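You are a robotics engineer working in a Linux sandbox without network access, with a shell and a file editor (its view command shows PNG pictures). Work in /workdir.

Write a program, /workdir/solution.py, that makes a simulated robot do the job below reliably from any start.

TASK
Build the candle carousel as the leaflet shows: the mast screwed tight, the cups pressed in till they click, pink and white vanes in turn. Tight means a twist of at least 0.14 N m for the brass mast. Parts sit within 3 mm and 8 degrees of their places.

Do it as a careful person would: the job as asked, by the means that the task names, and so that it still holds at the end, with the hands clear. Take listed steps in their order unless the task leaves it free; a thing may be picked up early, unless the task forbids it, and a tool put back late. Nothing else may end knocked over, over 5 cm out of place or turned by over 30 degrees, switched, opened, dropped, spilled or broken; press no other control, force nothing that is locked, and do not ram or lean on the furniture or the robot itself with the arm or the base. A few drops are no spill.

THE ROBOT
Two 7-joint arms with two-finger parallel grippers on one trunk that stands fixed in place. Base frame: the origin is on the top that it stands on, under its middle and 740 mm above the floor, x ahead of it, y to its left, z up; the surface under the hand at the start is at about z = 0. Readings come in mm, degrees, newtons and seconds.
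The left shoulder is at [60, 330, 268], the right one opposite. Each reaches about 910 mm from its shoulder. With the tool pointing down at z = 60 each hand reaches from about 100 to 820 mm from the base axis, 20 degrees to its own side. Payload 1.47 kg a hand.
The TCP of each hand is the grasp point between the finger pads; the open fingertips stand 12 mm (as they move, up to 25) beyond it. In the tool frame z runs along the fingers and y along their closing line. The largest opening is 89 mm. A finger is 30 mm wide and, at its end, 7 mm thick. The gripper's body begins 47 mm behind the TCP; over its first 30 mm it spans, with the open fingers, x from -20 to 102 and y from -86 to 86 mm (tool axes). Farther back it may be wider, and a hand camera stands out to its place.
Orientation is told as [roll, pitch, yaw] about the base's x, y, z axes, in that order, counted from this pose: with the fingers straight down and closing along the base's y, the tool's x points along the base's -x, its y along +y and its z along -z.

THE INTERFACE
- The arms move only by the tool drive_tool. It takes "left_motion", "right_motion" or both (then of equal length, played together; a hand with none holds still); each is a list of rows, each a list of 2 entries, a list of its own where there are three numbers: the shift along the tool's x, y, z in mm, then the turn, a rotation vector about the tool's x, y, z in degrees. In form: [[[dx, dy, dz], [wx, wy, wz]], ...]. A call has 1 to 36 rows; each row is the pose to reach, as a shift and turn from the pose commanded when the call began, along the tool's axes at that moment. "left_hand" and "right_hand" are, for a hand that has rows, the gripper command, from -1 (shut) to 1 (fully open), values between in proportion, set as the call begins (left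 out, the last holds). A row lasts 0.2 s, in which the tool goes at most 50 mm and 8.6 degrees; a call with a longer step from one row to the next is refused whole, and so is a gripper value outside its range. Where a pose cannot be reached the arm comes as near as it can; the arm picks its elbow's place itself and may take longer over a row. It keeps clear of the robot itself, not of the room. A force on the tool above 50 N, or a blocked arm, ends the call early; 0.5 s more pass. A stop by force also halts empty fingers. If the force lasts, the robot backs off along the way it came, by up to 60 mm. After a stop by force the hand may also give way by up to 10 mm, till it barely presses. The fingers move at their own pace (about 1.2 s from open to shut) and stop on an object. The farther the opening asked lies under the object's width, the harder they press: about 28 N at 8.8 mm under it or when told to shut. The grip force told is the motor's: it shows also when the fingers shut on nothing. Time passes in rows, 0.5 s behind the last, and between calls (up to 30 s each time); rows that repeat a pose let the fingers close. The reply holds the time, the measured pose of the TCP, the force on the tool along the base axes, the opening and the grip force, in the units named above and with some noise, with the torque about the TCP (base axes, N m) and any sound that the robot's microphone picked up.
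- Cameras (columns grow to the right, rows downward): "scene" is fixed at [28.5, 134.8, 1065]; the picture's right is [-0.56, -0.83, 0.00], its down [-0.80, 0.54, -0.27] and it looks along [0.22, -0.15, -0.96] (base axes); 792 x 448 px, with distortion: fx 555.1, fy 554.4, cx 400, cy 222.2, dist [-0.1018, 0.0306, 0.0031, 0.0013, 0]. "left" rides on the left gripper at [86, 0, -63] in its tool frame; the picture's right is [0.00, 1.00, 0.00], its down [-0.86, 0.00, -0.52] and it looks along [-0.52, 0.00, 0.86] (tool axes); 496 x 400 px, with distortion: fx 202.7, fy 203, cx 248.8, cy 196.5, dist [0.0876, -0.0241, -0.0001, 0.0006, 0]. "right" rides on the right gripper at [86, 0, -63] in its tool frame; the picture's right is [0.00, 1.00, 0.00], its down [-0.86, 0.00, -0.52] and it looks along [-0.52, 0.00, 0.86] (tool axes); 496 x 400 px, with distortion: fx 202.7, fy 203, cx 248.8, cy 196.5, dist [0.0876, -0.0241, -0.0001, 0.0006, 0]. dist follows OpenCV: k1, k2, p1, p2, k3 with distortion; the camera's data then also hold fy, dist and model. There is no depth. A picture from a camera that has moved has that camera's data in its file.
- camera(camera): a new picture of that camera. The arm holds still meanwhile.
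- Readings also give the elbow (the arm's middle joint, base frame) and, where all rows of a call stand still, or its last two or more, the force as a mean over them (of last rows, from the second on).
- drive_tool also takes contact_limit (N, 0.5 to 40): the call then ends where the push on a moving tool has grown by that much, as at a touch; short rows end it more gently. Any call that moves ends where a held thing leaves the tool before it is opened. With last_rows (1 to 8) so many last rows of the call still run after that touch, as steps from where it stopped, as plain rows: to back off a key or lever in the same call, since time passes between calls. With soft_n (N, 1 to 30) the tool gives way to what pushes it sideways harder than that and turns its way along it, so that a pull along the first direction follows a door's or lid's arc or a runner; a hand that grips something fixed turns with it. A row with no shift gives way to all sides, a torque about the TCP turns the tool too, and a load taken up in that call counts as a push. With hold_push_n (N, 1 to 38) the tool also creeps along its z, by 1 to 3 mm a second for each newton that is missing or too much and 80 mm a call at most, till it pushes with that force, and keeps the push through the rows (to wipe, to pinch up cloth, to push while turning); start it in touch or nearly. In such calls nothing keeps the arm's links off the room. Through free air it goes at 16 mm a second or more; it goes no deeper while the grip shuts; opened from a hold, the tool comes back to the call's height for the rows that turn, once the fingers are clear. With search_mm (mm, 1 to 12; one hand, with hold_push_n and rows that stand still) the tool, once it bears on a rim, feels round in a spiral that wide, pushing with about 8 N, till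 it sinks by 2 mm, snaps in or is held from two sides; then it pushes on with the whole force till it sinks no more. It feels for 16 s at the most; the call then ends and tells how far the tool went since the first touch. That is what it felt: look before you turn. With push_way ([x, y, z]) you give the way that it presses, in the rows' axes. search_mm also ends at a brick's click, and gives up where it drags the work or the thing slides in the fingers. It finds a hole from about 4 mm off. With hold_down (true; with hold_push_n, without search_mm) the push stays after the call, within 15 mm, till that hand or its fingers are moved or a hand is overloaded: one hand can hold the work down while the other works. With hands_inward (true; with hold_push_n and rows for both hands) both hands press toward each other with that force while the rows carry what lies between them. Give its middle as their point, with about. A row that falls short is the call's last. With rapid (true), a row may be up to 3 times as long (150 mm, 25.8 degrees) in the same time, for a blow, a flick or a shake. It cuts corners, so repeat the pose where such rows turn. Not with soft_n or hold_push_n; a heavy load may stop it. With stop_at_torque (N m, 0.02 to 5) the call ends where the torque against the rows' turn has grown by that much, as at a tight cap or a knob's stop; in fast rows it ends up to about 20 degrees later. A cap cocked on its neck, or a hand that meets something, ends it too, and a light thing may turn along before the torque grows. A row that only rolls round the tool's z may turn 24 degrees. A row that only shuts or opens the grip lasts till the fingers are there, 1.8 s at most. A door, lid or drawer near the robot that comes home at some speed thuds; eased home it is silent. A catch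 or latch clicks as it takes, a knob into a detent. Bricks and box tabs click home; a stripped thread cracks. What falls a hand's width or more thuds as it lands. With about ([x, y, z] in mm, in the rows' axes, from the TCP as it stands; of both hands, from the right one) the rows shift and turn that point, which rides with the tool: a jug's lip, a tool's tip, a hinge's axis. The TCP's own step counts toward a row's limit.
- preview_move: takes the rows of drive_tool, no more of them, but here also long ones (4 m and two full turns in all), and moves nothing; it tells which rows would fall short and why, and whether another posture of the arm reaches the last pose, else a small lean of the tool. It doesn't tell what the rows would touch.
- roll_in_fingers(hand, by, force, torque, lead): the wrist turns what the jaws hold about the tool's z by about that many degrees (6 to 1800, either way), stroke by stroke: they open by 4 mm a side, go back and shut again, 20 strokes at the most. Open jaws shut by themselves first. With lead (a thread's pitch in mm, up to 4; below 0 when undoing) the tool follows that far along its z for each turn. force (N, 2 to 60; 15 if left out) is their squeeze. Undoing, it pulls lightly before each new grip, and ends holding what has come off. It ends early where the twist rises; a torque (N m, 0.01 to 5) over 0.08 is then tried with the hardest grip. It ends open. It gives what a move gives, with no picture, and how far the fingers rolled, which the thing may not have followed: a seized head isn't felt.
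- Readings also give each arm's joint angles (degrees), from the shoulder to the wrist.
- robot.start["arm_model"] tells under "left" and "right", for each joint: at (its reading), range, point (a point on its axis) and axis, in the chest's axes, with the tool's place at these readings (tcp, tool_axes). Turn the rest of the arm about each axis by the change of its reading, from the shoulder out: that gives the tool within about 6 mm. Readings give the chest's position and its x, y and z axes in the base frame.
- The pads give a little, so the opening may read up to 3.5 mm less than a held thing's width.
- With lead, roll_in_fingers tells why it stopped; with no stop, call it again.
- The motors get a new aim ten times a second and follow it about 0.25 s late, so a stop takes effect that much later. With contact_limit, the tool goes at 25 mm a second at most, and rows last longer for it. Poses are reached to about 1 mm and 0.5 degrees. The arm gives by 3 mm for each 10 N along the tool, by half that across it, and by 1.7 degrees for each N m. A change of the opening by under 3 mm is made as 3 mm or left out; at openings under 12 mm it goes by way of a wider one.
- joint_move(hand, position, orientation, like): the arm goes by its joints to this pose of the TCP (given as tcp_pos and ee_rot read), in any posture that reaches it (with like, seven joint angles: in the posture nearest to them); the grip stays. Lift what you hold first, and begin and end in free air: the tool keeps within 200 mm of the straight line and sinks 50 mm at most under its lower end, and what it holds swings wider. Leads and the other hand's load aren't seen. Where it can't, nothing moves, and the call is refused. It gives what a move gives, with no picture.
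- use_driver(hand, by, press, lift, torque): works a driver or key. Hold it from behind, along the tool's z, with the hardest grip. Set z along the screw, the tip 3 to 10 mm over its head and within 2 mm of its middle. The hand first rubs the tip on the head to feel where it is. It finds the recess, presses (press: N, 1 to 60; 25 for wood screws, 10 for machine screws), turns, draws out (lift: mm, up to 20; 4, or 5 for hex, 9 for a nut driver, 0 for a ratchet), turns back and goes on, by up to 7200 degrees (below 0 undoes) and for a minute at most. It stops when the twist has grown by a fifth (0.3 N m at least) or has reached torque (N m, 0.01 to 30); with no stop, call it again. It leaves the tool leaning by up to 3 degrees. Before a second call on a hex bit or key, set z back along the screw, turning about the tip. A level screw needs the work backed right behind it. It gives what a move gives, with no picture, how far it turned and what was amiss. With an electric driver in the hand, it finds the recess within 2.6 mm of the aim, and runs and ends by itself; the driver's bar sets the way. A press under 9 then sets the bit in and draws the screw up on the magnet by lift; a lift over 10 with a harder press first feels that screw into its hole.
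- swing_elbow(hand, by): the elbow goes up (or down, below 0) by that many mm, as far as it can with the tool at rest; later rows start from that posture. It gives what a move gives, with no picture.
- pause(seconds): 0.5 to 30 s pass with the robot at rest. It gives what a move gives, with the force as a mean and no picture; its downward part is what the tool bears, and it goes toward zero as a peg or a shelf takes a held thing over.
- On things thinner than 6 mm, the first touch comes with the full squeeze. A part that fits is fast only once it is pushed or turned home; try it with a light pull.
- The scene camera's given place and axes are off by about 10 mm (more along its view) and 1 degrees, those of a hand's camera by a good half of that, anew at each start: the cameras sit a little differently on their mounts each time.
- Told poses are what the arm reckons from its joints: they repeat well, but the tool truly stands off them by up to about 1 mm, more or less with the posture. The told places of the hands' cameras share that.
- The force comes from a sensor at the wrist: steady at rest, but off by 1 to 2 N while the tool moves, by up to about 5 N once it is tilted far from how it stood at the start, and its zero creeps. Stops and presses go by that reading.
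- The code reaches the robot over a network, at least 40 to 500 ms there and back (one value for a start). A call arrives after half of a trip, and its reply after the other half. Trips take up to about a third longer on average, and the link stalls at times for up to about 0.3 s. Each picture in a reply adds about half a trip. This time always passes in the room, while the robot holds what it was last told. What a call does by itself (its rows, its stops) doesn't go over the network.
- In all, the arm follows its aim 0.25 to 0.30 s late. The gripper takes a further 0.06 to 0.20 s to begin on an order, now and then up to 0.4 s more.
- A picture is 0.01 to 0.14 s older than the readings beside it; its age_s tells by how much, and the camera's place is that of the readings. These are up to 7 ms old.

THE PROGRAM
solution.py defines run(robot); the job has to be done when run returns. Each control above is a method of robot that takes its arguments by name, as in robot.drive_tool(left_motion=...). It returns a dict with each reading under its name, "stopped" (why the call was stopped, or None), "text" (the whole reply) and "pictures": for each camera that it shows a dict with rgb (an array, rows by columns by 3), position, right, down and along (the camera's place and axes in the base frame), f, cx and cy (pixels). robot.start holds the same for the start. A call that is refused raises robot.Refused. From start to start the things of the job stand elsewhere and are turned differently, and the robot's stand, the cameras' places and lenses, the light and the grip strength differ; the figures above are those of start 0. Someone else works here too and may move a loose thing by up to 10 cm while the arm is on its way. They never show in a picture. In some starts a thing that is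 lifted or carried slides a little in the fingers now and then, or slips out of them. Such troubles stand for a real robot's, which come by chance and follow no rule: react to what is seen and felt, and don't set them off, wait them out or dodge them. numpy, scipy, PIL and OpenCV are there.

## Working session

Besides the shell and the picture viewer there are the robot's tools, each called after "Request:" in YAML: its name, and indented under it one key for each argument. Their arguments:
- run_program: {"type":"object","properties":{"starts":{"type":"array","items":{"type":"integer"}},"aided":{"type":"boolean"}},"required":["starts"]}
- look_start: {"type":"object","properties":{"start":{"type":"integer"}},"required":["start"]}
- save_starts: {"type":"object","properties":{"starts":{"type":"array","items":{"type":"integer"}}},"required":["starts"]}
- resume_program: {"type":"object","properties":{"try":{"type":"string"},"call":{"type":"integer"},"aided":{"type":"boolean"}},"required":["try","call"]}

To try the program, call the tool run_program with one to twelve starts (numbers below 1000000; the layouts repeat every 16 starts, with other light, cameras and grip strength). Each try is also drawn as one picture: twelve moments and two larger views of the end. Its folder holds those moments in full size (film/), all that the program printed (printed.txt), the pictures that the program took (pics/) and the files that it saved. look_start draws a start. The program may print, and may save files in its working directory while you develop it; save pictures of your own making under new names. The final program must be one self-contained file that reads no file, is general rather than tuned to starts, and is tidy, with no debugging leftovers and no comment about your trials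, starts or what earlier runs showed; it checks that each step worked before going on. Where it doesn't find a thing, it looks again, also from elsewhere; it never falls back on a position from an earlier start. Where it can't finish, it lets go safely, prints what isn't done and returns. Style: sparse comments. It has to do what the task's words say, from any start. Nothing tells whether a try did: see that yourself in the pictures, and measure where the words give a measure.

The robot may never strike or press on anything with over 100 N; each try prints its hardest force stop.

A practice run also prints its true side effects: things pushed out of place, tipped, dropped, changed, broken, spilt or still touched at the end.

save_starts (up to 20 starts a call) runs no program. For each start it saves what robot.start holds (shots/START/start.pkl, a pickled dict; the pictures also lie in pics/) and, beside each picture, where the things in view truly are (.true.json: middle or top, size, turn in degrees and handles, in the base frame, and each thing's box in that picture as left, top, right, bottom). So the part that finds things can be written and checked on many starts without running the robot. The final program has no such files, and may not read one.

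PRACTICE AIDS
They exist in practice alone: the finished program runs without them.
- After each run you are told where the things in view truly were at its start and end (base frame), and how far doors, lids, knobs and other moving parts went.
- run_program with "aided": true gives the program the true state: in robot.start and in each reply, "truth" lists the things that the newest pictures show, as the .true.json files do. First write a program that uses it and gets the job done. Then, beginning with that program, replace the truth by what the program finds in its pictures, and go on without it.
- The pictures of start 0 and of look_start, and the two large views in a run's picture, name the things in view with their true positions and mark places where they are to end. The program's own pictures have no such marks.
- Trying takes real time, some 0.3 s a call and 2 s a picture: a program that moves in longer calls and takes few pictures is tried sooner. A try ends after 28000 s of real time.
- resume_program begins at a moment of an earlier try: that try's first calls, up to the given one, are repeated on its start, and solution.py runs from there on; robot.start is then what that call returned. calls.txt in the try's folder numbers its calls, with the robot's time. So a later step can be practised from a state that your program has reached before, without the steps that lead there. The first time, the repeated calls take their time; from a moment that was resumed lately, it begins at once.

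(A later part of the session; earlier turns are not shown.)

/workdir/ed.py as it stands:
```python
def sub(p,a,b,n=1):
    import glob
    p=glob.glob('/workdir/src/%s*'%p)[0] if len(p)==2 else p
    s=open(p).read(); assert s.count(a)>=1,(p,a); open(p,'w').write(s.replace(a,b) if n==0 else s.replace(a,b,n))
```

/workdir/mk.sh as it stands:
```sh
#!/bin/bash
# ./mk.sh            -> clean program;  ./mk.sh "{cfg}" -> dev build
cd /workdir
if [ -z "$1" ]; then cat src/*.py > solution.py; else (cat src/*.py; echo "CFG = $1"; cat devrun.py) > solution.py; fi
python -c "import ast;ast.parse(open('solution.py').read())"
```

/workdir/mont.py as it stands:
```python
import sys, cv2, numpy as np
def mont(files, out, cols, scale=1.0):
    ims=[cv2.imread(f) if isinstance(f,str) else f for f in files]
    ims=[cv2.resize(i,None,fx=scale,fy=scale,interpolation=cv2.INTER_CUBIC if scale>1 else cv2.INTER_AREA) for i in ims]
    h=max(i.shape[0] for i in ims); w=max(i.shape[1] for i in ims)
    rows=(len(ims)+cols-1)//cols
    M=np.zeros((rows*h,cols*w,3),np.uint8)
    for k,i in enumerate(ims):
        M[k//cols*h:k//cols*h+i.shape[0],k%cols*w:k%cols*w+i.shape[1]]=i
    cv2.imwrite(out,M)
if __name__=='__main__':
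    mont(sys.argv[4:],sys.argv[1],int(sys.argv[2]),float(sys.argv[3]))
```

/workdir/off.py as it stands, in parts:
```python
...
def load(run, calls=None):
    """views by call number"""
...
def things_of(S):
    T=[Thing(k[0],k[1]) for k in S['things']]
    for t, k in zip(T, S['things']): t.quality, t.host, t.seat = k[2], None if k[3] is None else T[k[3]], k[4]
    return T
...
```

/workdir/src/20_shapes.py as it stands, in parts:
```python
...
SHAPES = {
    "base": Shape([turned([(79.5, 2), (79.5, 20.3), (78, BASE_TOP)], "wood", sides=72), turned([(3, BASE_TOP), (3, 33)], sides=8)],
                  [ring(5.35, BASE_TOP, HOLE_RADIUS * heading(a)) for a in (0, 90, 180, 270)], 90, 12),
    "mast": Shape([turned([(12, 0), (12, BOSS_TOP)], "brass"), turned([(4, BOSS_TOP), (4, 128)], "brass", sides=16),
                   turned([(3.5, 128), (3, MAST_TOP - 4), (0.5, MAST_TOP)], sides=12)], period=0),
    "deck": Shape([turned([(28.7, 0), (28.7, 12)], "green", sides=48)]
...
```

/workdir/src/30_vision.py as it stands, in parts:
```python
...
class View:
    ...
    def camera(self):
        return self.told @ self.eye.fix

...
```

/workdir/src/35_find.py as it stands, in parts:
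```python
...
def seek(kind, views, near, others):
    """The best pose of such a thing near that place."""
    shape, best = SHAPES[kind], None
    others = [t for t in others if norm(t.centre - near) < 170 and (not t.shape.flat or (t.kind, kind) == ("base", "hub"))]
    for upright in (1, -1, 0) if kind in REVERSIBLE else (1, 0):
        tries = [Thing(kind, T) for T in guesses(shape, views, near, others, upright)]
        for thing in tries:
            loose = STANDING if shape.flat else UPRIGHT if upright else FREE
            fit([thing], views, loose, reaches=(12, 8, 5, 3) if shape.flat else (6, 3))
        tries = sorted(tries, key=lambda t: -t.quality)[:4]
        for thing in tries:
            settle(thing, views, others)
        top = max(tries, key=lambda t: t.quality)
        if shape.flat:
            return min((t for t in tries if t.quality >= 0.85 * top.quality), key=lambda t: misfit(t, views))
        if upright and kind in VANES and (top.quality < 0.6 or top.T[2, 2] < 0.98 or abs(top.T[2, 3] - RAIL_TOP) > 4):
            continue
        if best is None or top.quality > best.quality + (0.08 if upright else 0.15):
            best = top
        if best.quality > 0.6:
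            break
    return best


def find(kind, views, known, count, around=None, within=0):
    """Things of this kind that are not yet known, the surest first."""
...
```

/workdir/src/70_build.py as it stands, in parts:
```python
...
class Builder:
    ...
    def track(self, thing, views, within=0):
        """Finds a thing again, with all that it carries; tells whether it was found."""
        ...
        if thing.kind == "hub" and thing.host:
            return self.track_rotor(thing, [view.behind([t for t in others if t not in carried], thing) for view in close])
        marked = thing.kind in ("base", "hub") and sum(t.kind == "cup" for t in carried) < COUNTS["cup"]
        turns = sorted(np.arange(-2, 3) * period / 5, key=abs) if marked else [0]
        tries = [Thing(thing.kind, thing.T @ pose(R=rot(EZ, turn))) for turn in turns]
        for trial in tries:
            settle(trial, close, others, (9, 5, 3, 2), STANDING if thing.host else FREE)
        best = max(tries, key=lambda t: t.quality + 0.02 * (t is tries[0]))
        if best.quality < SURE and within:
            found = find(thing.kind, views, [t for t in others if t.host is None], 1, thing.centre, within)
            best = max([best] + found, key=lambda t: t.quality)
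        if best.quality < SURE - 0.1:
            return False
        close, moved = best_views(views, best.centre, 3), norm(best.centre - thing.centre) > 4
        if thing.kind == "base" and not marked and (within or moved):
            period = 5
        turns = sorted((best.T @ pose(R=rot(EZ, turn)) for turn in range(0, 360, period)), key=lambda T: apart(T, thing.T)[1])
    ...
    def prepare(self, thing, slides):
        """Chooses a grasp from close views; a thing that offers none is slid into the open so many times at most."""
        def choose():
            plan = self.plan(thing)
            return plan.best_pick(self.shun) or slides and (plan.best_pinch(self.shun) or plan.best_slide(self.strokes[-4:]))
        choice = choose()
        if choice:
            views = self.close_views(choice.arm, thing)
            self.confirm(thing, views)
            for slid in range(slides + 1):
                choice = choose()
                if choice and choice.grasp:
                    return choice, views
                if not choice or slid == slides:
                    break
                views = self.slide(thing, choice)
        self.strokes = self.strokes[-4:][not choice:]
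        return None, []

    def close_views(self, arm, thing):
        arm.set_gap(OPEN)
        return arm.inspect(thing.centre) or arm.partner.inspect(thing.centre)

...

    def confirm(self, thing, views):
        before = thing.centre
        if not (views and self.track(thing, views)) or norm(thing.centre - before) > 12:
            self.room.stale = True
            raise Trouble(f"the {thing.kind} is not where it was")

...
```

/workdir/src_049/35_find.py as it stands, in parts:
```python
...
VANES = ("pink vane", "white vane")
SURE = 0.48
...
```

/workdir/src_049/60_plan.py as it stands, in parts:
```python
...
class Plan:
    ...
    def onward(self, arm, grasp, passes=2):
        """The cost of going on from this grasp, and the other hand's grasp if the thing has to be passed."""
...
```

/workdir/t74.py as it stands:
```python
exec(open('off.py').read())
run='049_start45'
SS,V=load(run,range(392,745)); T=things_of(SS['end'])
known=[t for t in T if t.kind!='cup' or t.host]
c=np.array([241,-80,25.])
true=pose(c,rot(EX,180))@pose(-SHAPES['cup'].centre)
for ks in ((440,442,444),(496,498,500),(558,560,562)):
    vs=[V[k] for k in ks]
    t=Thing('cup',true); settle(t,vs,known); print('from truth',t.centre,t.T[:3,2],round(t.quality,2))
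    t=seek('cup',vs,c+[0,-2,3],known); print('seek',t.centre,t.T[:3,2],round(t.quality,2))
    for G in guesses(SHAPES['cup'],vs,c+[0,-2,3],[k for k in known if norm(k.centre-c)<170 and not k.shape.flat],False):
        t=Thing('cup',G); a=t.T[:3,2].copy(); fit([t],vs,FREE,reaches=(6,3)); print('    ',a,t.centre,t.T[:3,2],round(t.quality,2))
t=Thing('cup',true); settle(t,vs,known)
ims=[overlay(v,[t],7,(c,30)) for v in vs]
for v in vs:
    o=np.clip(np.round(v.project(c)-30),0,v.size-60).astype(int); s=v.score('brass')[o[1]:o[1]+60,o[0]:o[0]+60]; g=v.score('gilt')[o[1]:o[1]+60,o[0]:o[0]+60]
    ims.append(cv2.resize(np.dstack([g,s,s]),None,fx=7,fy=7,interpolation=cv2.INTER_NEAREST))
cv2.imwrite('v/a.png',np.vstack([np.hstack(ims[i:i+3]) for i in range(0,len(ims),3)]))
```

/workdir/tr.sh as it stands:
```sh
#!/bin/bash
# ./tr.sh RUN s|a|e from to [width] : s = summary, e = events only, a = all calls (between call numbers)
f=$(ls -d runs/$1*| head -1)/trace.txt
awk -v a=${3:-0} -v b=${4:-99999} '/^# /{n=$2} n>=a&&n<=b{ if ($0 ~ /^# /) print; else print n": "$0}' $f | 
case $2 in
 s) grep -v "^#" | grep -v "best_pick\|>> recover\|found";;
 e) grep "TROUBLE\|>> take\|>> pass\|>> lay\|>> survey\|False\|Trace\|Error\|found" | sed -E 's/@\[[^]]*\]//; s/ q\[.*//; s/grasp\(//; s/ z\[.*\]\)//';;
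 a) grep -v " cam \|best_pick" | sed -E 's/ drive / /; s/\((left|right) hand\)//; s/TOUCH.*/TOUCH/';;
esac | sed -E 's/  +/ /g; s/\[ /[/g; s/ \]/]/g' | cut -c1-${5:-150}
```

```bash
cd /workdir && ./tr.sh 049_start17 a 435 448 200 ;  ./tr.sh 049_start17 a 494 513 200
```

```text
435: track cup@[218.5 326. 15.1] t0 y-4 q0.65 True TRUE [1.5 -1. 0.9] t0 y-90
435: >> take cup@[218.5 326. 15.1] t0 y-4 q0.65 choice(11.7 left grasp(w19.4 z[-0.2 -0.7 -0.7] y[1. -0.3 -0.]) tilt48 q[-36 -1 0 161 28 65 12]) 
# 436 L 2 left_ha=-0.32 t960 [256.7 302.6 162.5] [0 0 150] F [-1.2 0.1 0.4] g 30.8
# 437 L 17 t965 [236.5 379.8 84.] [0 -48 -108] F [-0.6 0.1 -0.3] g 30.8
438: track cup@[218.9 326. 15.9] t0 y-4 q0.59 True TRUE [1.1 -1. 0.1] t0 y-90
# 439 L 4 contact=5 t967 [231. 362.3 68.2] [0 -48 -109] F [-0.6 0.4 -0.5] g 30.8
# 440 L 2 contact=5 t968 [230.2 360. 66.3] [0 -48 -109] F [-0.6 0.1 -0.3] g 30.8
# 441 L 2 contact=5 t970 [230.1 359. 65.3] [0 -48 -109] F [-0.8 0.1 -0.4] g 30.8
# 442 L 8 contact=4 t972 [223.2 338.1 44.8] [0 -48 -109] F [-0.5 0.3 -0.5] g 30.8
# 443 L 3 left_ha=-1.0 t974 [223.2 338.2 44.9] [0 -48 -109] F [-0.7 0.2 0.] g 18.9
# 444 L 6 t976 [222.8 338.1 69.9] [0 -48 -109] F [-0.6 0.4 -0.6] g 18.9
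# 445 L 4 t977 [223. 338.3 114.8] [0 -48 -109] F [-0.6 0.3 -0.8] g 18.9
446: grip [0.1 -0. -0.4] [0. -0. -0.] chg 0.1/0.0 q0.49 TRUE [0.1 -0.1 0.3] t1 y-92
446: >> put left choice(2.1 left tilt48 q[15 3 0 154 65 54 28])
# 447 L 2 t980 [223. 337.8 140.3] [0 -48 -109] F [-0.5 0.4 -0.5] g 0.0 stopped in row 2 : the held thing left the tool; 
447: !! TROUBLE in put the cup left the fingers
447: >> recover
447: ==== step at call 447 mount a cup cpu 121
447: >> survey
# 448 L 2 left_ha=1.0 t982 [222.9 337.7 140.] [0 -48 -109] F [-0.8 0.5 -0.6] g 88.8
494: track cup@[218.8 325.9 16.4] t0 y-12 q0.64 True TRUE [0.2 -0.9 -0.4] t0 y-95
494: >> take cup@[218.8 325.9 16.4] t0 y-12 q0.64 choice(13.9 left grasp(w19.4 z[-0. -0. -1.] y[0.5 -0.9 0.]) tilt0 q[-77 -23 62 166 -140 -32 145]) 
# 495 L 2 left_ha=-0.32 t1084 [221.7 376.4 102.] [0 -22 -90] F [-1. -0.2 0.2] g 30.4
# 496 L 3 t1086 [221.7 376.1 169.9] [0 -22 -90] F [-1. -0.2 -0.1] g 30.4
# 497 L 6 t1088 [244.3 393.2 340.] [0 -22 -90] F [-1. -0.3 -0.1] g 30.4
# 498 L joint 0 t1090 [305.7 588.8 429.7] [22 28 -65] F [-1.1 0.2 -0.3] g 30.4
# 499 L joint 0 t1091 [416. 587.3 598.6] [73 56 -43] F [-0.5 1.3 -0.6] g 30.4
# 500 L joint 0 t1093 [526.6 431.7 584.6] [86 75 -67] F [0. 1.5 -0.9] g 30.4
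# 501 L joint 0 t1095 [481.9 325.9 411.9] [12 52 -162] F [-0.7 0.9 -0.2] g 30.4
# 502 L joint 0 t1097 [290.4 324.7 340.5] [0 0 -162] F [-1. -0.2 0.3] g 30.4
# 503 L 6 t1099 [222. 325. 179.3] [0 0 -162] F [-1.2 0.2 -0.2] g 30.4 left hand out of reach, approached as far as the arm can: ro
# 504 L 2 t1100 [218.8 326.8 170.4] [0 0 -162] F [-1.3 -0.4 0.2] g 30.4
# 505 L 3 t1102 [218.8 325.8 103.1] [0 0 -162] F [-1.1 -0.4 0.4] g 30.4
506: track cup@[219.4 325.7 15.9] t0 y-12 q0.70 True TRUE [-0.4 -0.7 0.1] t0 y-95
# 507 L 4 contact=5 t1104 [219.7 325.8 76.8] [0 0 -162] F [-1.1 -0.1 0.4] g 30.4
# 508 L 2 contact=5 t1106 [219.7 325.7 74.9] [0 0 -162] F [-1.3 -0.2 0.2] g 30.4
# 509 L 2 contact=5 t1107 [219.8 325.4 72.7] [0 0 -162] F [-1.2 -0.1 0.2] g 30.4
# 510 L 8 contact=4 t1109 [219.7 325.2 41.8] [0 0 -162] F [-1.3 -0.3 0.2] g 30.4
# 511 L 3 left_ha=-1.0 t1111 [219.7 325.3 41.9] [0 0 -162] F [-0.9 -0.1 0.3] g 18.9
# 512 L 7 t1113 [219.6 325.2 62.6] [0 0 -162] F [-1.2 -0.4 0.2] g 0.0 stopped in row 6 : the held thing left the tool; 
512: !! TROUBLE in take the cup left the fingers
512: >> recover
512: ==== step at call 512 mount a cup cpu 151
512: >> survey
# 513 L 2 left_ha=1.0 t1115 [219.6 325.5 62.7] [0 0 -162] F [-1.1 -0.4 -0.3] g 88.4
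```

```bash
cd /workdir && for f in runs/0[34]*/trace.txt; do awk -v f=$f '/^# /{n=$2} />> pass_over.*(w9.4|w19.4)/{print f, n, $0; c=40} c>0&&/TROUBLE|thud/{print "    ", n, substr($0,1,150)} {c--}' $f; done | cut -c1-170; ./tr.sh 049_start28 e | grep -B2 TROUBLE | cut -c1-140
```

```text
runs/039_start3/trace.txt 494 >> pass_over right  grasp(w19.4 z[-0. -0. -1.] y[0. 1. 0.])
runs/049_start45/trace.txt 253 >> pass_over left  grasp(w9.4 z[-0.7 -0.4  0.6] y[ 0.5 -0.9 -0. ])
     272 # 272 L drive 2 left_ha=-0.32 t601 [349.7 -39.8 461.4] [  51   29 -171] F [ 0.3 -0.2  0.2] g 30.0 heard: thud stopped in row 1 (right hand): the held 
runs/049_start45/trace.txt 279 >> pass_over right  grasp(w19.4 z[-0. -0. -1.] y[0. 1. 0.])
     280 !! TROUBLE in pass_over the cup left the fingers
120: >> take deck t0 y-51 q0.78 choice(11.2 left w57.4 tilt41
159: >> take cup t0 y-3 q0.79 choice(3.3 left w19.4 tilt0
168: !! TROUBLE in take the cup left the fingers
--
224: >> take cup t0 y-13 q0.75 choice(3.3 left w19.4 tilt0
256: >> take cup t49 y97 q0.71 choice(8.2 left w19.4 tilt5
285: !! TROUBLE in put the left arm fell short
--
664: >> pass_over right w12
725: >> take white vane t89 y137 q0.67 choice(12.8 right w2 tilt30
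733: !! TROUBLE in take the fingers did not close on the white vane
```

```bash
cd /workdir && cat > p17.py <<'EOF'
from ed import sub
sub('60','def onward(self, arm, grasp, passes=2):','def onward(self, arm, grasp, twice=True):')
sub('60','for final in (True, False)[:passes]:','for final in (True, False) if twice and self.thing.kind in VANES else (True,):')
sub('60','self.onward(arm.partner, second, 1 - final)[0]','self.onward(arm.partner, second, False)[0]')
EOF
python p17.py; ./tr.sh 049_start28 a 266 287 200 | grep -v "grip\|track"; ./tr.sh 049_start28 a 725 734 200; sed -n 95,260p src/50_arm.py
```

```text
# 266 L 5 t594 [181.5 89.3 111.4] [5 0 91] F [-0.2 -0.5 -0.9] g 19.2
267: >> put left choice(0.8 left tilt48 q[79 30 -3 114 -46 67 -37])
# 268 L 12 t598 [308.3 -66.7 109.9] [0 -48 36] F [0. -0.7 -1.5] g 19.2
# 270 L 4 contact=5 t600 [310.9 -65.2 85.3] [0 -48 36] F [-0.1 -0.7 -1.5] g 19.2
# 272 L 2 contact=5 t601 [312. -65.5 78.9] [0 -48 36] F [0.2 -0.8 -1.5] g 19.2
# 273 L 2 contact=5 t602 [311.3 -65.2 75.8] [0 -48 36] F [-0.1 -0.6 -1.5] g 19.2
# 274 L 2 contact=5 t603 [311.4 -65.1 74.5] [0 -48 36] F [0. -0.6 -1.6] g 19.2
# 275 L 2 contact=5 t604 [311.3 -66.1 71.2] [0 -48 36] F [0.1 -0.8 -1.3] g 19.2
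# 276 L 2 contact=5 t605 [311.3 -66. 70.1] [0 -48 36] F [-0.1 -0.8 -1.6] g 19.2
# 277 L 15 contact=3 t607 [311. -65.9 64.5] [0 -48 36] F [-0.2 -1. -1.2] g 19.2 stopped in row 6 : TOUCH
# 278 L 4 hold_pu=10 t608 [310.9 -66.5 57.3] [0 -48 36] F [-4.1 0.8 10.3] g 19.2
# 279 L 7 contact=3 t610 [310.5 -65.5 56.] [0 -48 36] F [-2.1 -0.5 -2.6] g 18.9 heard: snap stopped in row 2 : TOUCH
# 280 L 6 hold_pu=26 t611 [310.9 -65.8 52.7] [0 -49 36] F [-8.5 9.3 25.5] g 18.9
# 281 L 3 t613 [311. -65.6 52.8] [0 -48 36] F [-4.5 2.1 8.2] g 18.9
# 282 L 3 t614 [311. -65.6 52.9] [0 -48 36] F [-4.3 1.8 4.] g 18.9
# 283 L 2 left_ha=-0.36 t616 [311. -65.6 52.8] [0 -48 36] F [0.1 -0.6 -1.1] g 27.9
# 284 L 6 t618 [299.8 -74.2 64.9] [0 -48 36] F [-0.1 -0.6 -1.4] g 27.9
# 285 L 4 t618 [297.7 -75. 66.9] [0 -48 36] F [0.2 -0.9 -1.4] g 27.9 left hand out of reach, approached as far as the arm can: ro
285: !! TROUBLE in put the left arm fell short
285: >> recover
# 286 L 8 contact=8 t619 [298. -75.1 67.6] [0 -48 36] F [0.1 -0.9 -1.6] g 27.9 left hand out of reach, approached as far as the arm can: ro
286: ==== step at call 286 mount a cup cpu 115
# 287 L 2 left_ha=1.0 t623 [297.9 -75. 67.5] [0 -48 36] F [0.1 -0.8 -1.4] g 88.3
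725: track white vane@[182.9 -194.2 23.5] t89 y137 q0.67 True TRUE [-0.9 -0.8 -7.5] t105 y142
725: >> take white vane@[182.9 -194.2 23.5] t89 y137 q0.67 choice(12.8 right grasp(w2 z[-0.6 0.7 0.4] y[-0. 0.5 -0.9]) tilt30 q[59 -10 0 161 -13 57 -84]) 
# 726 R 2 right_h=-0.68 t1350 [182.8 -174.8 131.] [0 0 -90] F [-0.5 1.1 -0.6] g 13.6
# 727 R 11 t1353 [190.8 -160. 104.] [-28 -10 -25] F [-0.6 1.3 -0.2] g 13.6
728: track white vane@[183.9 -193.8 24.8] t90 y135 q0.63 True TRUE [-1.9 -1.2 -8.8] t105 y142
# 729 R 4 contact=5 t1355 [191.8 -175. 83.3] [-27 -7 -27] F [-0.6 1.2 -0.1] g 13.6
# 730 R 2 contact=5 t1356 [192.1 -175.9 82.3] [-27 -7 -27] F [-0.5 1.2 -0.1] g 13.6
# 731 R 2 contact=5 t1357 [192.4 -176.5 79.7] [-28 -7 -27] F [-0.5 1.1 -0.2] g 13.6
# 732 R 8 contact=4 t1360 [188.6 -190.5 52.8] [-27 -7 -27] F [-0.9 1.1 -0.1] g 13.6
# 733 R 3 right_h=-1.0 t1361 [188.6 -190.5 52.8] [-27 -7 -27] F [-0.6 1.2 -0.1] g 0.0
733: !! TROUBLE in take the fingers did not close on the white vane
733: >> recover
# 734 R 2 right_h=-0.68 t1363 [188.6 -190.5 52.7] [-27 -7 -27] F [-0.5 1.3 -0.1] g 13.9
        return np.array([places[0] + s * (places[2] - places[0]) for s in (0.4, 0.7, 1)] + [places[3]]
                        + [places[4] + s * forearm for s in (0.9, 0.67, 0.45, 0.22, 0)] + [apply(T, [0, 0, -235])])

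    def hand_solids(self, T, gap):
        return [Solid(shape, T) for shape in fingers(round(gap)) + (self.body,)]

    def solids(self, T, gap, q, extra=0):
        links = [Solid(ball(r + extra), pose(c)) for r, c in zip(LINK_RADII, self.joints(q))]
        return self.hand_solids(T, gap) + [self.girth] + links

    def obstacles(self, skip=(), partner=None):
        other = self.partner
        things = [t for t in self.room.things if t is not self.held and t not in skip]
        if partner is None:
            partner = other.solids(other.tool, other.gap, other.posture, SHYNESS * other.parked)
        return things + self.room.trunk + partner

    def scenery(self, skip=()):
        """What is in the way once the other arm is parked."""
        return self.obstacles(skip, self.partner.resting)

    def slack(self, solids, T, gap, q=None, laden=False):
        """The least room that the hand, the links and the load have to spare."""
        pts, need = self.cloud(round(gap))
        spare = [self.room.clearance(solids + [self.column], apply(T, pts), 20) - need]
        spare += [np.dot(apart(T, barred), [1, 1.5]) - 10 for barred in self.barred]
        if laden:
            spare.append(self.room.clearance(solids, apply(T @ inv(self.grip), self.held.shape.points), 16))
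        if q is not None:
            spare.append(self.link_slack(solids, q))
        return min(s.min() for s in spare)

    def link_slack(self, solids, q):
        return (self.room.clearance(solids, self.joints(q), 88) - LINK_RADII).min()

    def least_slack(self, solids, poses, gap):
        least = math.inf
        for T in poses:
            least = min(least, self.slack(solids, T, gap))
            if least < -3:
                break
        return least

    def passable(self, solids, poses, postures, margin, ends=(0, -1)):
        """Whether a way keeps a fair margin, apart from near these ends."""
        def spare(k):
            return self.slack(solids, poses[k], self.gap, postures[k], self.held is not None)
        steps = np.diff(np.array(poses), axis=0)
        run = np.cumsum(np.append(0, np.linalg.norm(steps[:, :3] * [80, 80, 80, 1], axis=(1, 2))))
        need = np.min([np.full(len(run), margin)] + [spare(k) + 0.05 * np.abs(run - run[k]) for k in ends], 0) - 1.5
        return all(spare(k) > need[k] for k in np.argsort(np.arange(len(poses)) % 4, kind="stable"))

    def reachable(self, choices, solids, *exits):
        """The choices that the arm reaches and can leave again by each exit, the cheapest first."""
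        def crowding(T):
            return 5 * ramp(norm((T[:3, 3] - self.partner.chain.shoulder)[:2]), 300, 130)
        found = [c._replace(cost=c.cost + crowding(c.tool) + self.chain.strain(q)[0], arm=self, posture=q)
                 for c, postures in zip(choices, self.chain.postures([c.tool for c in choices])) for q in postures[:2]]
        for leave in exits:
            if found:
                before = np.array([c.posture for c in found])
                after, ok = self.chain.refine(np.array([leave(c.tool) for c in found]), before, steps=12)
                ok &= (np.abs(after - before).max(1) < 50) & (np.minimum(self.chain.margin(before), self.chain.margin(after)) > 5)
                found = sorted(itertools.compress(found, ok), key=lambda c: c.cost)
        return (c for c in found if self.link_slack(solids, c.posture) > 4)

    # ---- driving

    def act(self, name, **options):
        """Makes a call and checks that the load is still in the fingers."""
        self.parked = False
        reply = self.link.call(name, **options)
        if self.held is not None:
            self.held.T = self.tool @ inv(self.grip)
            if self.gap < 0.6 * self.grasp.width - 0.2:
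                lost, self.held = self.held, None
                self.room.things.remove(lost)
                self.room.stale = True
                raise Trouble(f"the {lost.kind} left the fingers")
        return reply

    def drive(self, rows, gap=None, **options):
        if gap is not None:
            options[self.hand + "_hand"] = float(np.clip(2 * gap / OPEN - 1, -1, 1))
        return self.act("drive_tool", **{self.hand + "_motion": rows}, **options)

    def move(self, goal, step=35, again=True, **options):
        """Goes there in a straight line; tells whether a touch ended the move."""
        poses = line(self.commanded, goal, step, min(7, step))
        for first in range(0, len(poses), 35):
            part, origin = poses[first:first + 35], self.commanded
            rows = [inv(origin) @ T for T in part + part[-1:]]
            self.aim = part[-1]
            stopped = self.drive([[T[:3, 3].tolist(), rotvec(T[:3, :3]).tolist()] for T in rows], **options)["stopped"]
            if stopped:
                self.aim = self.tool
                if "contact_limit" in options and "as was asked" in stopped:
                    return True
                raise Trouble(f"the {self.hand} arm was stopped: {stopped}")
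        if np.dot(apart(self.tool, goal), [1, 1.5]) < 6:
            return False
        if not again or apart(self.tool, goal)[0] > 15:
            self.barred.append(line(self.tool, goal, 8, 5)[0])
            raise Trouble(f"the {self.hand} arm fell short")
        self.aim = self.tool
        return self.move(goal, step, False, **options)

    def shift(self, d, step=35, **options):
        return self.move(shifted(self.meant, d), step, **options)

    def set_gap(self, gap):
        self.opening = gap
        if abs(gap - self.gap) > 2.5:
            self.drive([STILL] * 2, gap)

    def press(self, force, rows=6, **options):
        self.drive([STILL] * rows, hold_push_n=force, push_way=(-self.tool[2, :3]).tolist(), **options)
        self.aim = self.tool

    def ease(self):
        """Takes the push off the tool."""
        for _ in range(3):
            push = self.link.now[self.hand + "_wrist_force"][2]
            if push > 5:
                self.drive([[(0.3 * push * self.tool[2, :3]).tolist(), [0, 0, 0]]] * 3)
        self.aim = self.tool

    def swing(self, posture):
        """Goes there by the joints, in short legs that keep to the arc."""
        span = np.abs(posture - self.posture).max()
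        self.aim = self.chain.forward(posture)[0][0]
        angles = Rotation.from_matrix(self.aim[:3, :3] @ DOWN).as_euler("xyz", degrees=True)
        if span < 55:
            try:
                self.act("joint_move", hand=self.hand, position=self.aim[:3, 3].tolist(), orientation=angles.tolist(), like=posture.tolist())
                return
            except Refusal:
                if span < 20:
                    raise
        for leg in np.linspace(self.posture, posture, max(int(span / 45) + 2, 3))[1:]:
            self.swing(leg)

    def trace(self, corners, q):
        """Poses and postures along straight lines, or None where the arm cannot follow."""
        poses = corners[:1] + [T for a, b in zip(corners, corners[1:]) for T in line(a, b, 14, 5)]
        postures = self.chain.follow(q, poses)
        if postures is not None and self.chain.margin(postures).min() > min(self.chain.margin(q), 6) - 1:
            return poses, postures
        return None

    def climb(self, T, height):
        """The corners of a way up from that pose that ends within easy reach."""
        out = (T[:3, 3] - 200 * T[:3, 2] - self.chain.shoulder) * [1, 1, 0]
        pull = (np.clip(norm(out), 230, 560) - norm(out)) * unit(out) * (height > 200)
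        if norm(pull) < 10:
            return [T, raised(T, height)]
        return [T, raised(T, min(height, 170)), shifted(raised(T, height), pull)]

    def way_out(self, solids, T, q, height=340, margin=6):
        """Corners and last posture of a free way up, with a step aside if need be."""
        start = bearing([400, self.side * 150, 0] - T[:3, 3])
        asides = [size * heading(start + turn) + lift * EZ
                  for size, lift in ((45, 30), (100, 110)) for turn in (0, 60, -60, 120, -120, 180)]
        for aside in [np.zeros(3)] + asides:
            corners = [T] + self.climb(shifted(T, aside), height)
            way = self.trace(corners, q)
```

```bash
cd /workdir && sed -n 60,110p devrun.py | cut -c1-200; ./mk.sh "{'try':'049_start45','call':280,'steps':4}"
```

```text
        if not c: return ''
        u = min(c, key=lambda u: norm(np.array(u['centre']) - t.centre))
        return 'TRUE %s t%d y%d' % (np.array(u['centre']) - t.centre, u['tilt'], u['yaw'])
    def wrap_method(cls, name):
        fn = getattr(cls, name)
        def inner(self, *a, **k):
            if name in ('step', 'put', 'pass_over') and cls is Builder:
                states[spy.n] = state_of(self)
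            if name == 'step':
                spy.note('==== step at call', spy.n, self.steps_left()[0][0], 'cpu %.0f' % time.process_time())
                if CFG.get('until') and self.steps_left()[0][0].endswith(CFG['until']): raise KeyboardInterrupt
                CFG['steps'] = CFG.get('steps', 999) - 1
                if CFG['steps'] < 0 or spy.n > CFG.get('cap', 1900): raise KeyboardInterrupt
            quiet = name in ('track', 'study_grip', 'best_pick', 'seated', 'step')
            if not quiet: spy.note('>>', name, *[describe(x) for x in a])
            g0 = a[0].grip if name == 'study_grip' else None
            try:
                r = fn(self, *a, **k)
            except Trouble as e:
                if not getattr(e, 'told', 0): spy.note('!! TROUBLE in', name, e); e.told = 1
                raise
            if name == 'track': spy.note('   ' + name, describe(a[0]), r, near_truth(a[0]))
            if name == 'study_grip':
                D = inv(a[0].grasp.T) @ a[0].grip
                spy.note('   grip', D[:3, 3], rotvec(D[:3, :3]), 'chg %.1f/%.1f' % apart(g0, a[0].grip), 'q%.2f' % support(a[0].held, [a[1]]), near_truth(a[0].held))
            if name == 'best_pick': spy.note('   best_pick', describe(self.thing), describe(r) if r else None)
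            if name == 'survey':
                spy.note('   found', ' '.join('%s:%.2f' % (t.kind[:4], t.quality) for t in self.room.things)); states[spy.n] = state_of(self)
                if CFG.get('survey_only'): raise KeyboardInterrupt
            return r
        setattr(cls, name, inner)
    for name in ('step', 'survey', 'track', 'study_grip', 'take', 'pass_over', 'put', 'reach_mast', 'twist', 'tighten', 'recover', 'lay_down', 'slide', 'run_down', 'review'):
        if hasattr(Builder, name): wrap_method(Builder, name)
    wrap_method(Plan, 'best_pick')
    ins, snk = Builder.insert, Builder.sink
    def insert(self, arm, host, seat):
        self._g = lambda: levelled(host.T @ seat); return ins(self, arm, host, seat)
    def sink(self, arm, level, feel):
        tip = arm.held.shape.low[2] * EZ; a = apply(inv(self._g()) @ arm.aim @ inv(arm.grip), tip)
        r = snk(self, arm, level, feel); off = inv(self._g()) @ arm.held.T
        spy.note('   sink', arm.held.kind, 'aim', a[:2], 'at', apply(off, tip) - tip, 'IN' if r else 'miss', 'cam', np.round((inv(self._g()) @ arm.tool)[:2, 0])); return r
    Builder.insert, Builder.sink = insert, sink
    global in_place
    plain = in_place
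    def in_place(kind, off):
        if norm(off[:3, 3]) < 6: spy.note('   in_place', kind, off[:3, 3], rotvec(off[:3, :3]), plain(kind, off))
        return plain(kind, off)
    return states

def run(robot):
    spy = Spy(robot); states = watch(spy)
```

Request:
resume_program:
  try: "049_start45"
  call: 280
  aided: true

```text
start 45: the program ran to its end; ended at 1107 s after 264 calls; force stops 0; side effects: none; picture: runs/050_start45/film.png
truly, at the start (base frame, mm): carousel base middle [275.0, 117.0, 17.0], turned 90.0 degrees; toadstool deck middle [402.0, 374.0, 28.0], turned -98.0 degrees; red chime candle middle [304.0, 410.0, 39.0], turned -98.0 degrees; red chime candle middle [298.0, 370.0, 39.0], turned -98.0 degrees; red chime candle middle [293.0, 331.0, 39.0], turned -98.0 degrees; red chime candle middle [287.0, 291.0, 39.0], turned -98.0 degrees; rotor hub middle [196.0, -154.0, 46.0], turned -103.0 degrees; pink vane middle [419.0, -15.0, 24.0], turned 10.0 degrees; white vane middle [248.0, -35.0, 24.0], turned 101.0 degrees; pink vane middle [105.0, -19.0, 8.0], turned 165.0 degrees; white vane middle [404.0, -149.0, 24.0], turned 1.0 degrees; pink vane middle [308.0, -212.0, 16.0], turned -126.0 degrees; white vane middle [502.0, -203.0, 8.0], turned -14.0 degrees; brass mast middle [395.0, 286.0, 92.0], turned -98.0 degrees; brass candle cup middle [228.0, 533.0, 13.0], turned -143.0 degrees; brass candle cup middle [100.0, 132.0, 13.0], turned 117.0 degrees
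truly, at the end (base frame, mm): carousel base middle [275.0, 118.0, 17.0], turned 76.0 degrees; toadstool deck middle [275.0, 118.0, 68.0], turned -178.0 degrees; red chime candle middle [303.0, 410.0, 39.0], turned -98.0 degrees; red chime candle middle [298.0, 370.0, 39.0], turned -98.0 degrees; red chime candle middle [292.0, 330.0, 39.0], turned -98.0 degrees; red chime candle middle [287.0, 291.0, 39.0], turned -98.0 degrees; rotor hub middle [196.0, -154.0, 46.0], turned -103.0 degrees; pink vane middle [419.0, -15.0, 24.0], turned 10.0 degrees; white vane middle [246.0, -31.0, 24.0], turned 100.0 degrees; pink vane middle [105.0, -19.0, 8.0], turned 165.0 degrees; white vane middle [404.0, -150.0, 24.0], turned 1.0 degrees; pink vane middle [308.0, -212.0, 16.0], turned -126.0 degrees; white vane middle [502.0, -203.0, 8.0], turned -14.0 degrees; brass mast middle [275.0, 118.0, 102.0], turned -137.0 degrees; brass candle cup middle [226.0, 88.0, 26.0], turned 17.0 degrees; brass candle cup middle [256.0, 133.0, 34.0], turned 60.0 degrees
Setback: the fingers did not close on the cup.
Setback: the fingers did not close on the cup.
Setback: the cup left the fingers.
calls 544 pics 59 cpu 83 left 13
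```

```bash
cd /workdir && ./tr.sh 050_start45 a 280 544 180 | grep -v "joint\|in_place" | grep -v "^# .* [LR] [0-9]* t[0-9]" | sed -E 's/found.*whit/found../' | head -90
```

```text
# 284 L 2 left_ha=1.0 t624 [329.8 649.5 420.2] [0 0 -170] F [0.5 -0.1 0.3] g 88.8
# 310 R 2 right_h=1.0 t660 [329.4 -650. 420.4] [0 0 170] F [0.1 0.1 0.] g 88.4
334: track base@[275.3 117.8 17.5] t0 y32 q0.87 True TRUE [-0.3 0.2 -0.5] t0 y76
344: found..:0.90 whi
355: track cup@[241.4 -80.7 26.5] t180 y-11 q0.59 True TRUE [-0.4 0.7 -1.5] t180 y152
355: >> take cup@[241.4 -80.7 26.5] t180 y-11 q0.59 choice(23.3 left grasp(w9.4 z[-0.7 0.4 0.6] y[-0.5 -0.9 0.]) tilt50 q[38 30 8 115 43 69 -145]) 
# 356 L 2 left_ha=-0.54 t749 [244. -92.4 119.8] [0 0 120] F [0.2 -0.3 0.] g 20.4
359: track cup@[241.8 -80.9 27.] t180 y-11 q0.66 True TRUE [-0.8 0.9 -2.] t180 y152
# 360 L 4 contact=5 t756 [279.7 -68.3 79.6] [0 50 19] F [0.5 -0.8 0.1] g 20.4
# 361 L 2 contact=5 t757 [278.7 -68.3 77.7] [0 50 19] F [0.1 -0.7 0.1] g 20.4
# 362 L 2 contact=5 t758 [276.4 -68.6 76.9] [1 50 19] F [0.4 -0.7 0.1] g 20.4
# 363 L 7 contact=4 t760 [254.4 -76.8 57.6] [0 50 19] F [0.4 -0.4 0.] g 20.4
# 364 L 3 left_ha=-1.0 t762 [254.5 -76.6 57.6] [0 50 19] F [0.3 -0.2 0.6] g 9.6
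367: grip [1.8 0. -1.] [0. 0.3 0.] chg 2.0/0.0 q0.38 TRUE [-0.2 1. 0.8] t177 y149
367: >> pass_over left grasp(w19.4 z[-0. -0. -1.] y[0. 1. 0.])
370: grip [2.6 -0. -0.7] [0. 0.3 0.] chg 0.8/0.0 q0.47 TRUE [0.8 -0. -1.] t65 y-48
# 371 R 2 right_h=-0.32 t778 [330. -650.2 419.8] [0 0 170] F [0.1 0.4 0.2] g 30.8
# 380 R 3 contact=5 t790 [341.6 16.1 470.] [-45 -52 113] F [0.8 0.2 1.9] g 30.8
# 381 R 2 contact=5 t792 [342.6 18.1 469.8] [-44 -51 113] F [0.7 0.1 1.7] g 30.8
# 382 R 2 contact=5 t793 [343.2 20.3 468.9] [-44 -51 113] F [0.7 0. 1.8] g 30.8
# 383 R 7 contact=4 t795 [354. 39.7 457.5] [-45 -52 113] F [0.9 0.1 1.4] g 30.8
# 384 R 3 right_h=-1.0 t797 [353.8 39.8 457.1] [-45 -52 113] F [0. 0.3 1.4] g 18.9
# 385 L 2 left_ha=-0.54 t798 [381.9 90.5 443.6] [0 -65 -120] F [0.2 -0.8 0.1] g 20.8
388: grip [0.1 0.2 0.3] [0. -0.4 -0.] chg 0.3/0.0 q0.67 TRUE [-0.4 -0.2 -0.7] t65 y-48
391: >> put right choice(1.2 right tilt0 q[68 13 0 133 1 34 66])
393: grip [0.1 0.4 0.4] [0. -0.4 -0.] chg 0.2/0.0 q0.62 TRUE [0.9 -0.7 -0.5] t2 y21
393: track base@[275.2 118.4 17.5] t0 y31 q0.85 True TRUE [-0.2 -0.4 -0.5] t0 y76
# 394 R 4 contact=5 t814 [225.6 87.2 80.8] [0 0 -179] F [-0.1 0.2 0.1] g 18.9
395: grip [0.1 0.3 -1.2] [0. -0.4 -0.] chg 1.6/0.0 q0.53 TRUE [0.4 -0.6 -0.3] t1 y18
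395: track base@[275.4 118.3 17.5] t0 y31 q0.86 True TRUE [-0.4 -0.3 -0.5] t0 y76
# 396 R 2 contact=5 t816 [226.5 88.2 75.9] [0 0 -179] F [-0.1 0.5 0.2] g 18.9
# 397 R 2 contact=5 t817 [225.9 88.9 73.2] [0 -1 -179] F [0.1 0.4 0.3] g 18.9
# 398 R 2 contact=5 t818 [225.6 87.6 71.3] [0 0 -179] F [-0.1 0.4 -0.1] g 18.9
# 399 R 2 contact=5 t819 [225.6 87.9 68.7] [0 0 -179] F [0.2 0.4 0.] g 18.9
# 400 R 2 contact=5 t820 [225.7 87.7 66.7] [0 0 -179] F [0.1 0.3 -0.2] g 18.9
# 401 R 15 contact=3 t823 [225.7 88. 54.9] [0 0 -179] F [0. 0.4 0.4] g 18.9 stopped in row 10 : TOUCH
# 402 R 6 hold_pu=26 t825 [225.9 88.2 50.3] [0 0 -179] F [-5.2 -12.6 27.6] g 18.5 heard: snap
# 405 R 2 right_h=-0.36 t829 [226. 87.8 49.3] [0 0 -179] F [0.1 1. 0.2] g 28.9
407: ==== step at call 407 mount a cup cpu 25
# 408 L 2 left_ha=1.0 t840 [330.4 649.3 419.7] [0 0 -170] F [0.3 -0.6 0.2] g 88.8
416: track cup@[227.8 532.4 14.1] t0 y-11 q0.80 True TRUE [0.2 0.6 -1.1] t0 y-143
416: >> take cup@[227.8 532.4 14.1] t0 y-11 q0.80 choice(4.7 left grasp(w19.4 z[-0. -0. -1.] y[-0.3 1. 0.]) tilt0 q[-50 -16 0 171 0 25 133]) 
# 417 L 2 left_ha=-0.32 t862 [240.2 529.2 105.6] [0 0 -180] F [0.2 -0.8 0.3] g 30.4
424: track cup@[227.8 532.1 13.9] t0 y-11 q0.83 True TRUE [0.2 0.9 -0.9] t0 y-143
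# 425 L 4 contact=5 t877 [227.8 531.9 75.1] [0 0 3] F [0.2 -0.6 0.6] g 30.4
# 426 L 2 contact=5 t878 [228. 531.9 72.1] [0 0 4] F [0.3 -0.8 0.5] g 30.4
# 427 L 2 contact=5 t879 [227.7 532.6 70.1] [0 0 3] F [0.3 -0.4 0.3] g 30.4
# 428 L 7 contact=4 t881 [227.8 532.7 40.] [0 0 3] F [0.1 -0.6 0.4] g 30.4
# 429 L 3 left_ha=-1.0 t883 [227.8 532.6 40.] [0 0 4] F [0.2 -0.7 0.5] g 0.0
429: !! TROUBLE in take the fingers did not close on the cup
429: >> recover
# 430 L 2 left_ha=-0.32 t885 [227.8 532.6 40.] [0 0 4] F [0.1 -0.8 0.4] g 30.0
# 431 L 8 contact=8 t887 [227.6 532.3 70.7] [0 0 3] F [0. -0.5 0.2] g 30.0
431: ==== step at call 431 mount a cup cpu 38
431: >> survey
# 432 L 2 left_ha=1.0 t889 [227.6 532.2 70.6] [0 0 3] F [0. -0.7 0.2] g 88.4
# 453 R 2 right_h=1.0 t920 [329.9 -650.5 420.] [0 0 170] F [-0.3 0.7 0.] g 88.8
471: track base@[274.7 117.8 17.5] t0 y31 q0.89 True TRUE [0.3 0.2 -0.5] t0 y76
471: found..
476: track cup@[143.6 551.7 16.1] t180 y-6 q0.46 True TRUE [-0.6 0.3 -4.1] t46 y-134
476: >> take cup@[143.6 551.7 16.1] t180 y-6 q0.46 choice(15.5 left grasp(w9.4 z[-0. -0. 1.] y[0. -1. -0.]) tilt0 q[-69 -24 0 175 0 28 104]) 
# 477 L 2 left_ha=-0.54 t978 [154.6 554.2 105.3] [0 0 -150] F [-0.2 -0.8 0.] g 20.4
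480: track cup@[143.8 551.2 14.7] t180 y-7 q0.42 True TRUE [-0.8 0.8 -2.7] t46 y-134
# 481 L 4 contact=5 t986 [143.7 551.3 79.1] [0 0 -7] F [-0.1 -0.8 0.2] g 20.4
# 482 L 2 contact=5 t988 [143.7 550.9 77.1] [0 0 -7] F [-0.1 -0.7 0.1] g 20.4
# 483 L 2 contact=5 t989 [143.7 552. 74.6] [0 0 -6] F [-0.1 -0.8 0.2] g 20.4
# 484 L 8 contact=4 t991 [143.9 550.9 45.1] [0 0 -7] F [-0.2 -0.7 0.2] g 20.4
# 485 L 3 left_ha=-1.0 t993 [143.9 550.9 45.1] [0 0 -7] F [-0.3 -0.6 0.4] g 18.5
485: !! TROUBLE in take the fingers did not close on the cup
485: >> recover
# 486 L 7 contact=8 t995 [143.5 551.4 74.5] [0 0 -7] F [-0.2 -0.6 -0.1] g 18.5
486: ==== step at call 486 mount a cup cpu 61
486: >> survey
# 487 L 2 left_ha=1.0 t997 [143.5 551.4 74.3] [0 0 -7] F [-0.1 -0.7 0.] g 88.8
523: track base@[275. 117.9 17.5] t0 y31 q0.85 True TRUE [-0. 0.1 -0.5] t0 y76
523: found..
529: track cup@[146.9 548.9 14.1] t0 y7 q0.82 True TRUE [0.1 1.1 -1.1] t0 y-147
529: >> take cup@[146.9 548.9 14.1] t0 y7 q0.82 choice(5.1 left grasp(w19.4 z[-0. -0. -1.] y[-0.3 1. 0.]) tilt0 q[-68 -22 0 176 0 27 133]) 
# 530 L 2 left_ha=-0.32 t1083 [138.8 557.9 106.1] [0 0 -30] F [-0.2 -0.7 0.2] g 30.0
532: track cup@[147. 548.9 14.3] t0 y7 q0.86 True TRUE [-0. 1.1 -1.3] t0 y-147
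# 533 L 4 contact=5 t1087 [146.9 549. 75.1] [0 0 22] F [-0.1 -0.5 0.2] g 30.0
# 534 L 2 contact=5 t1089 [147. 548.7 73.1] [0 0 22] F [-0.1 -0.3 0.4] g 30.0
# 535 L 2 contact=5 t1090 [147.3 549.1 71.] [0 0 22] F [-0.3 -0.5 0.2] g 30.0
# 536 L 8 contact=4 t1092 [147.3 549.4 40.2] [0 0 22] F [-0.3 -0.6 0.3] g 30.0
# 537 L 3 left_ha=-1.0 t1094 [147.3 549.2 40.] [0 0 22] F [-0.5 -0.6 0.1] g 18.9
540: grip [-0.4 0.9 0.3] [0. 0.1 0.] chg 0.9/0.0 q0.57 TRUE [0.8 0.5 -0.8] t0 y-147
540: >> put left choice(1.6 left tilt0 q[42 -23 0 174 0 30 13])
544: !! TROUBLE in put the cup left the fingers
544: >> recover
544: ==== step at call 544 mount a cup cpu 83
```

```bash
cd /workdir && ./tr.sh 050_start45 a 540 545 200; cat > p18.py <<'EOF'
from ed import sub
sub('35','''    shape, best = SHAPES[kind], None
''','''    shape, ranked = SHAPES[kind], []
''')
sub('35','''        if best is None or top.quality > best.quality + (0.08 if upright else 0.15):
            best = top
        if best.quality > 0.6:
            break
    return best
''','''        if upright > 0 and top.quality > 0.6:
            return top
        ranked.append((top.quality + 0.15 * (upright > 0), top))
    return max(ranked, key=lambda pair: pair[0])[1]
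''')
sub('70','''            views = self.close_views(choice.arm, thing)
            self.confirm(thing, views)
''','''            views = self.close_views(choice.arm, thing)
            self.confirm(thing, views, 25)
''')
sub('70','''    def confirm(self, thing, views):
        before = thing.centre
        if not (views and self.track(thing, views)) or''','''    def confirm(self, thing, views, within=0):
        before = thing.centre
        if not (views and self.track(thing, views, within)) or''')
sub('70','''        if best.quality < SURE and within:''','''        if best.quality < SURE + 0.1 * (not thing.shape.flat) and within:''')
EOF
python p18.py; cat > t79.py <<'EOF'
exec(open('off.py').read())
SS,V=load('050_start45',range(431,486)); T=things_of(SS[471]); known=[t for t in T if t.kind!='cup' or t.host]
far=[v for v in V.values() if v.call<=471 and v.camera[2,3]>300]
for t in find('cup',far,known,1): print(t.centre,t.T[:3,2],t.quality)
for t in find('cup',[V[k] for k in V if 471<k<=476],known,1,np.array([143,551,16]),25): print(t.centre,t.T[:3,2],t.quality)
EOF
python t79.py; python t74.py | grep seek;  ./mk.sh "{'try':'050_start45','call':544,'steps':3}"
```

```text
540: grip [-0.4 0.9 0.3] [0. 0.1 0.] chg 0.9/0.0 q0.57 TRUE [0.8 0.5 -0.8] t0 y-147
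540: >> put left choice(1.6 left tilt0 q[42 -23 0 174 0 30 13])
# 541 L 9 t1101 [147.5 548. 339.8] [0 0 22] F [-0.2 -0.4 0.] g 18.5
# 542 L joint 0 t1103 [261.9 454.3 342.] [0 0 -55] F [0. -0.4 0.] g 18.5
# 543 L joint 0 t1105 [299.7 309.1 341.5] [0 0 -132] F [-0.1 -0.3 -0.2] g 18.5
# 544 L joint 0 t1107 [244. 166.4 340.7] [0 0 151] F [0. -0.4 0.2] g 0.0 heard: thud stopped : the held thing left the tool; the comma
544: !! TROUBLE in put the cup left the fingers
544: >> recover
544: ==== step at call 544 mount a cup cpu 83
[143.05 551.03  12.3 ] [ 0.72 -0.15  0.68] 0.8388313991469759
[142.49 551.22  12.68] [ 0.71 -0.16  0.68] 0.7189930909388027
seek [241.06 -80.01  26.19] [-0. -0. -1.] 0.62
seek [240.92 -80.23  26.42] [-0. -0. -1.] 0.61
seek [240.6  -79.89  27.07] [ 0. -0. -1.] 0.63
```

Request:
resume_program:
  try: "050_start45"
  call: 544
  aided: true

```text
start 45: the program ran to its end; ended at 1564 s after 258 calls; force stops 0; side effects: none; picture: runs/051_start45/film.png
truly, at the start (base frame, mm): carousel base middle [275.0, 117.0, 17.0], turned 90.0 degrees; toadstool deck middle [402.0, 374.0, 28.0], turned -98.0 degrees; red chime candle middle [304.0, 410.0, 39.0], turned -98.0 degrees; red chime candle middle [298.0, 370.0, 39.0], turned -98.0 degrees; red chime candle middle [293.0, 331.0, 39.0], turned -98.0 degrees; red chime candle middle [287.0, 291.0, 39.0], turned -98.0 degrees; rotor hub middle [196.0, -154.0, 46.0], turned -103.0 degrees; pink vane middle [419.0, -15.0, 24.0], turned 10.0 degrees; white vane middle [248.0, -35.0, 24.0], turned 101.0 degrees; pink vane middle [105.0, -19.0, 8.0], turned 165.0 degrees; white vane middle [404.0, -149.0, 24.0], turned 1.0 degrees; pink vane middle [308.0, -212.0, 16.0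], turned -126.0 degrees; white vane middle [502.0, -203.0, 8.0], turned -14.0 degrees; brass mast middle [395.0, 286.0, 92.0], turned -98.0 degrees; brass candle cup middle [228.0, 533.0, 13.0], turned -143.0 degrees; brass candle cup middle [100.0, 132.0, 13.0], turned 117.0 degrees
truly, at the end (base frame, mm): carousel base middle [276.0, 118.0, 17.0], turned 76.0 degrees; toadstool deck middle [276.0, 117.0, 68.0], turned 140.0 degrees; red chime candle middle [303.0, 410.0, 39.0], turned -98.0 degrees; red chime candle middle [298.0, 370.0, 39.0], turned -98.0 degrees; red chime candle middle [292.0, 330.0, 39.0], turned -98.0 degrees; red chime candle middle [306.0, 68.0, 62.0], turned -129.0 degrees; rotor hub middle [196.0, -154.0, 46.0], turned -103.0 degrees; pink vane middle [419.0, -15.0, 24.0], turned 10.0 degrees; white vane middle [246.0, -31.0, 24.0], turned 100.0 degrees; pink vane middle [105.0, -19.0, 8.0], turned 165.0 degrees; white vane middle [404.0, -150.0, 24.0], turned 1.0 degrees; pink vane middle [308.0, -212.0, 16.0], turned -126.0 degrees; white vane middle [502.0, -203.0, 8.0], turned -14.0 degrees; brass mast middle [276.0, 118.0, 102.0], turned -138.0 degrees; brass candle cup middle [226.0, 88.0, 26.0], turned 17.0 degrees; brass candle cup middle [246.0, 167.0, 26.0], turned 107.0 degrees
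Setback: the cup left the fingers.
calls 802 pics 54 cpu 65 left 11
```

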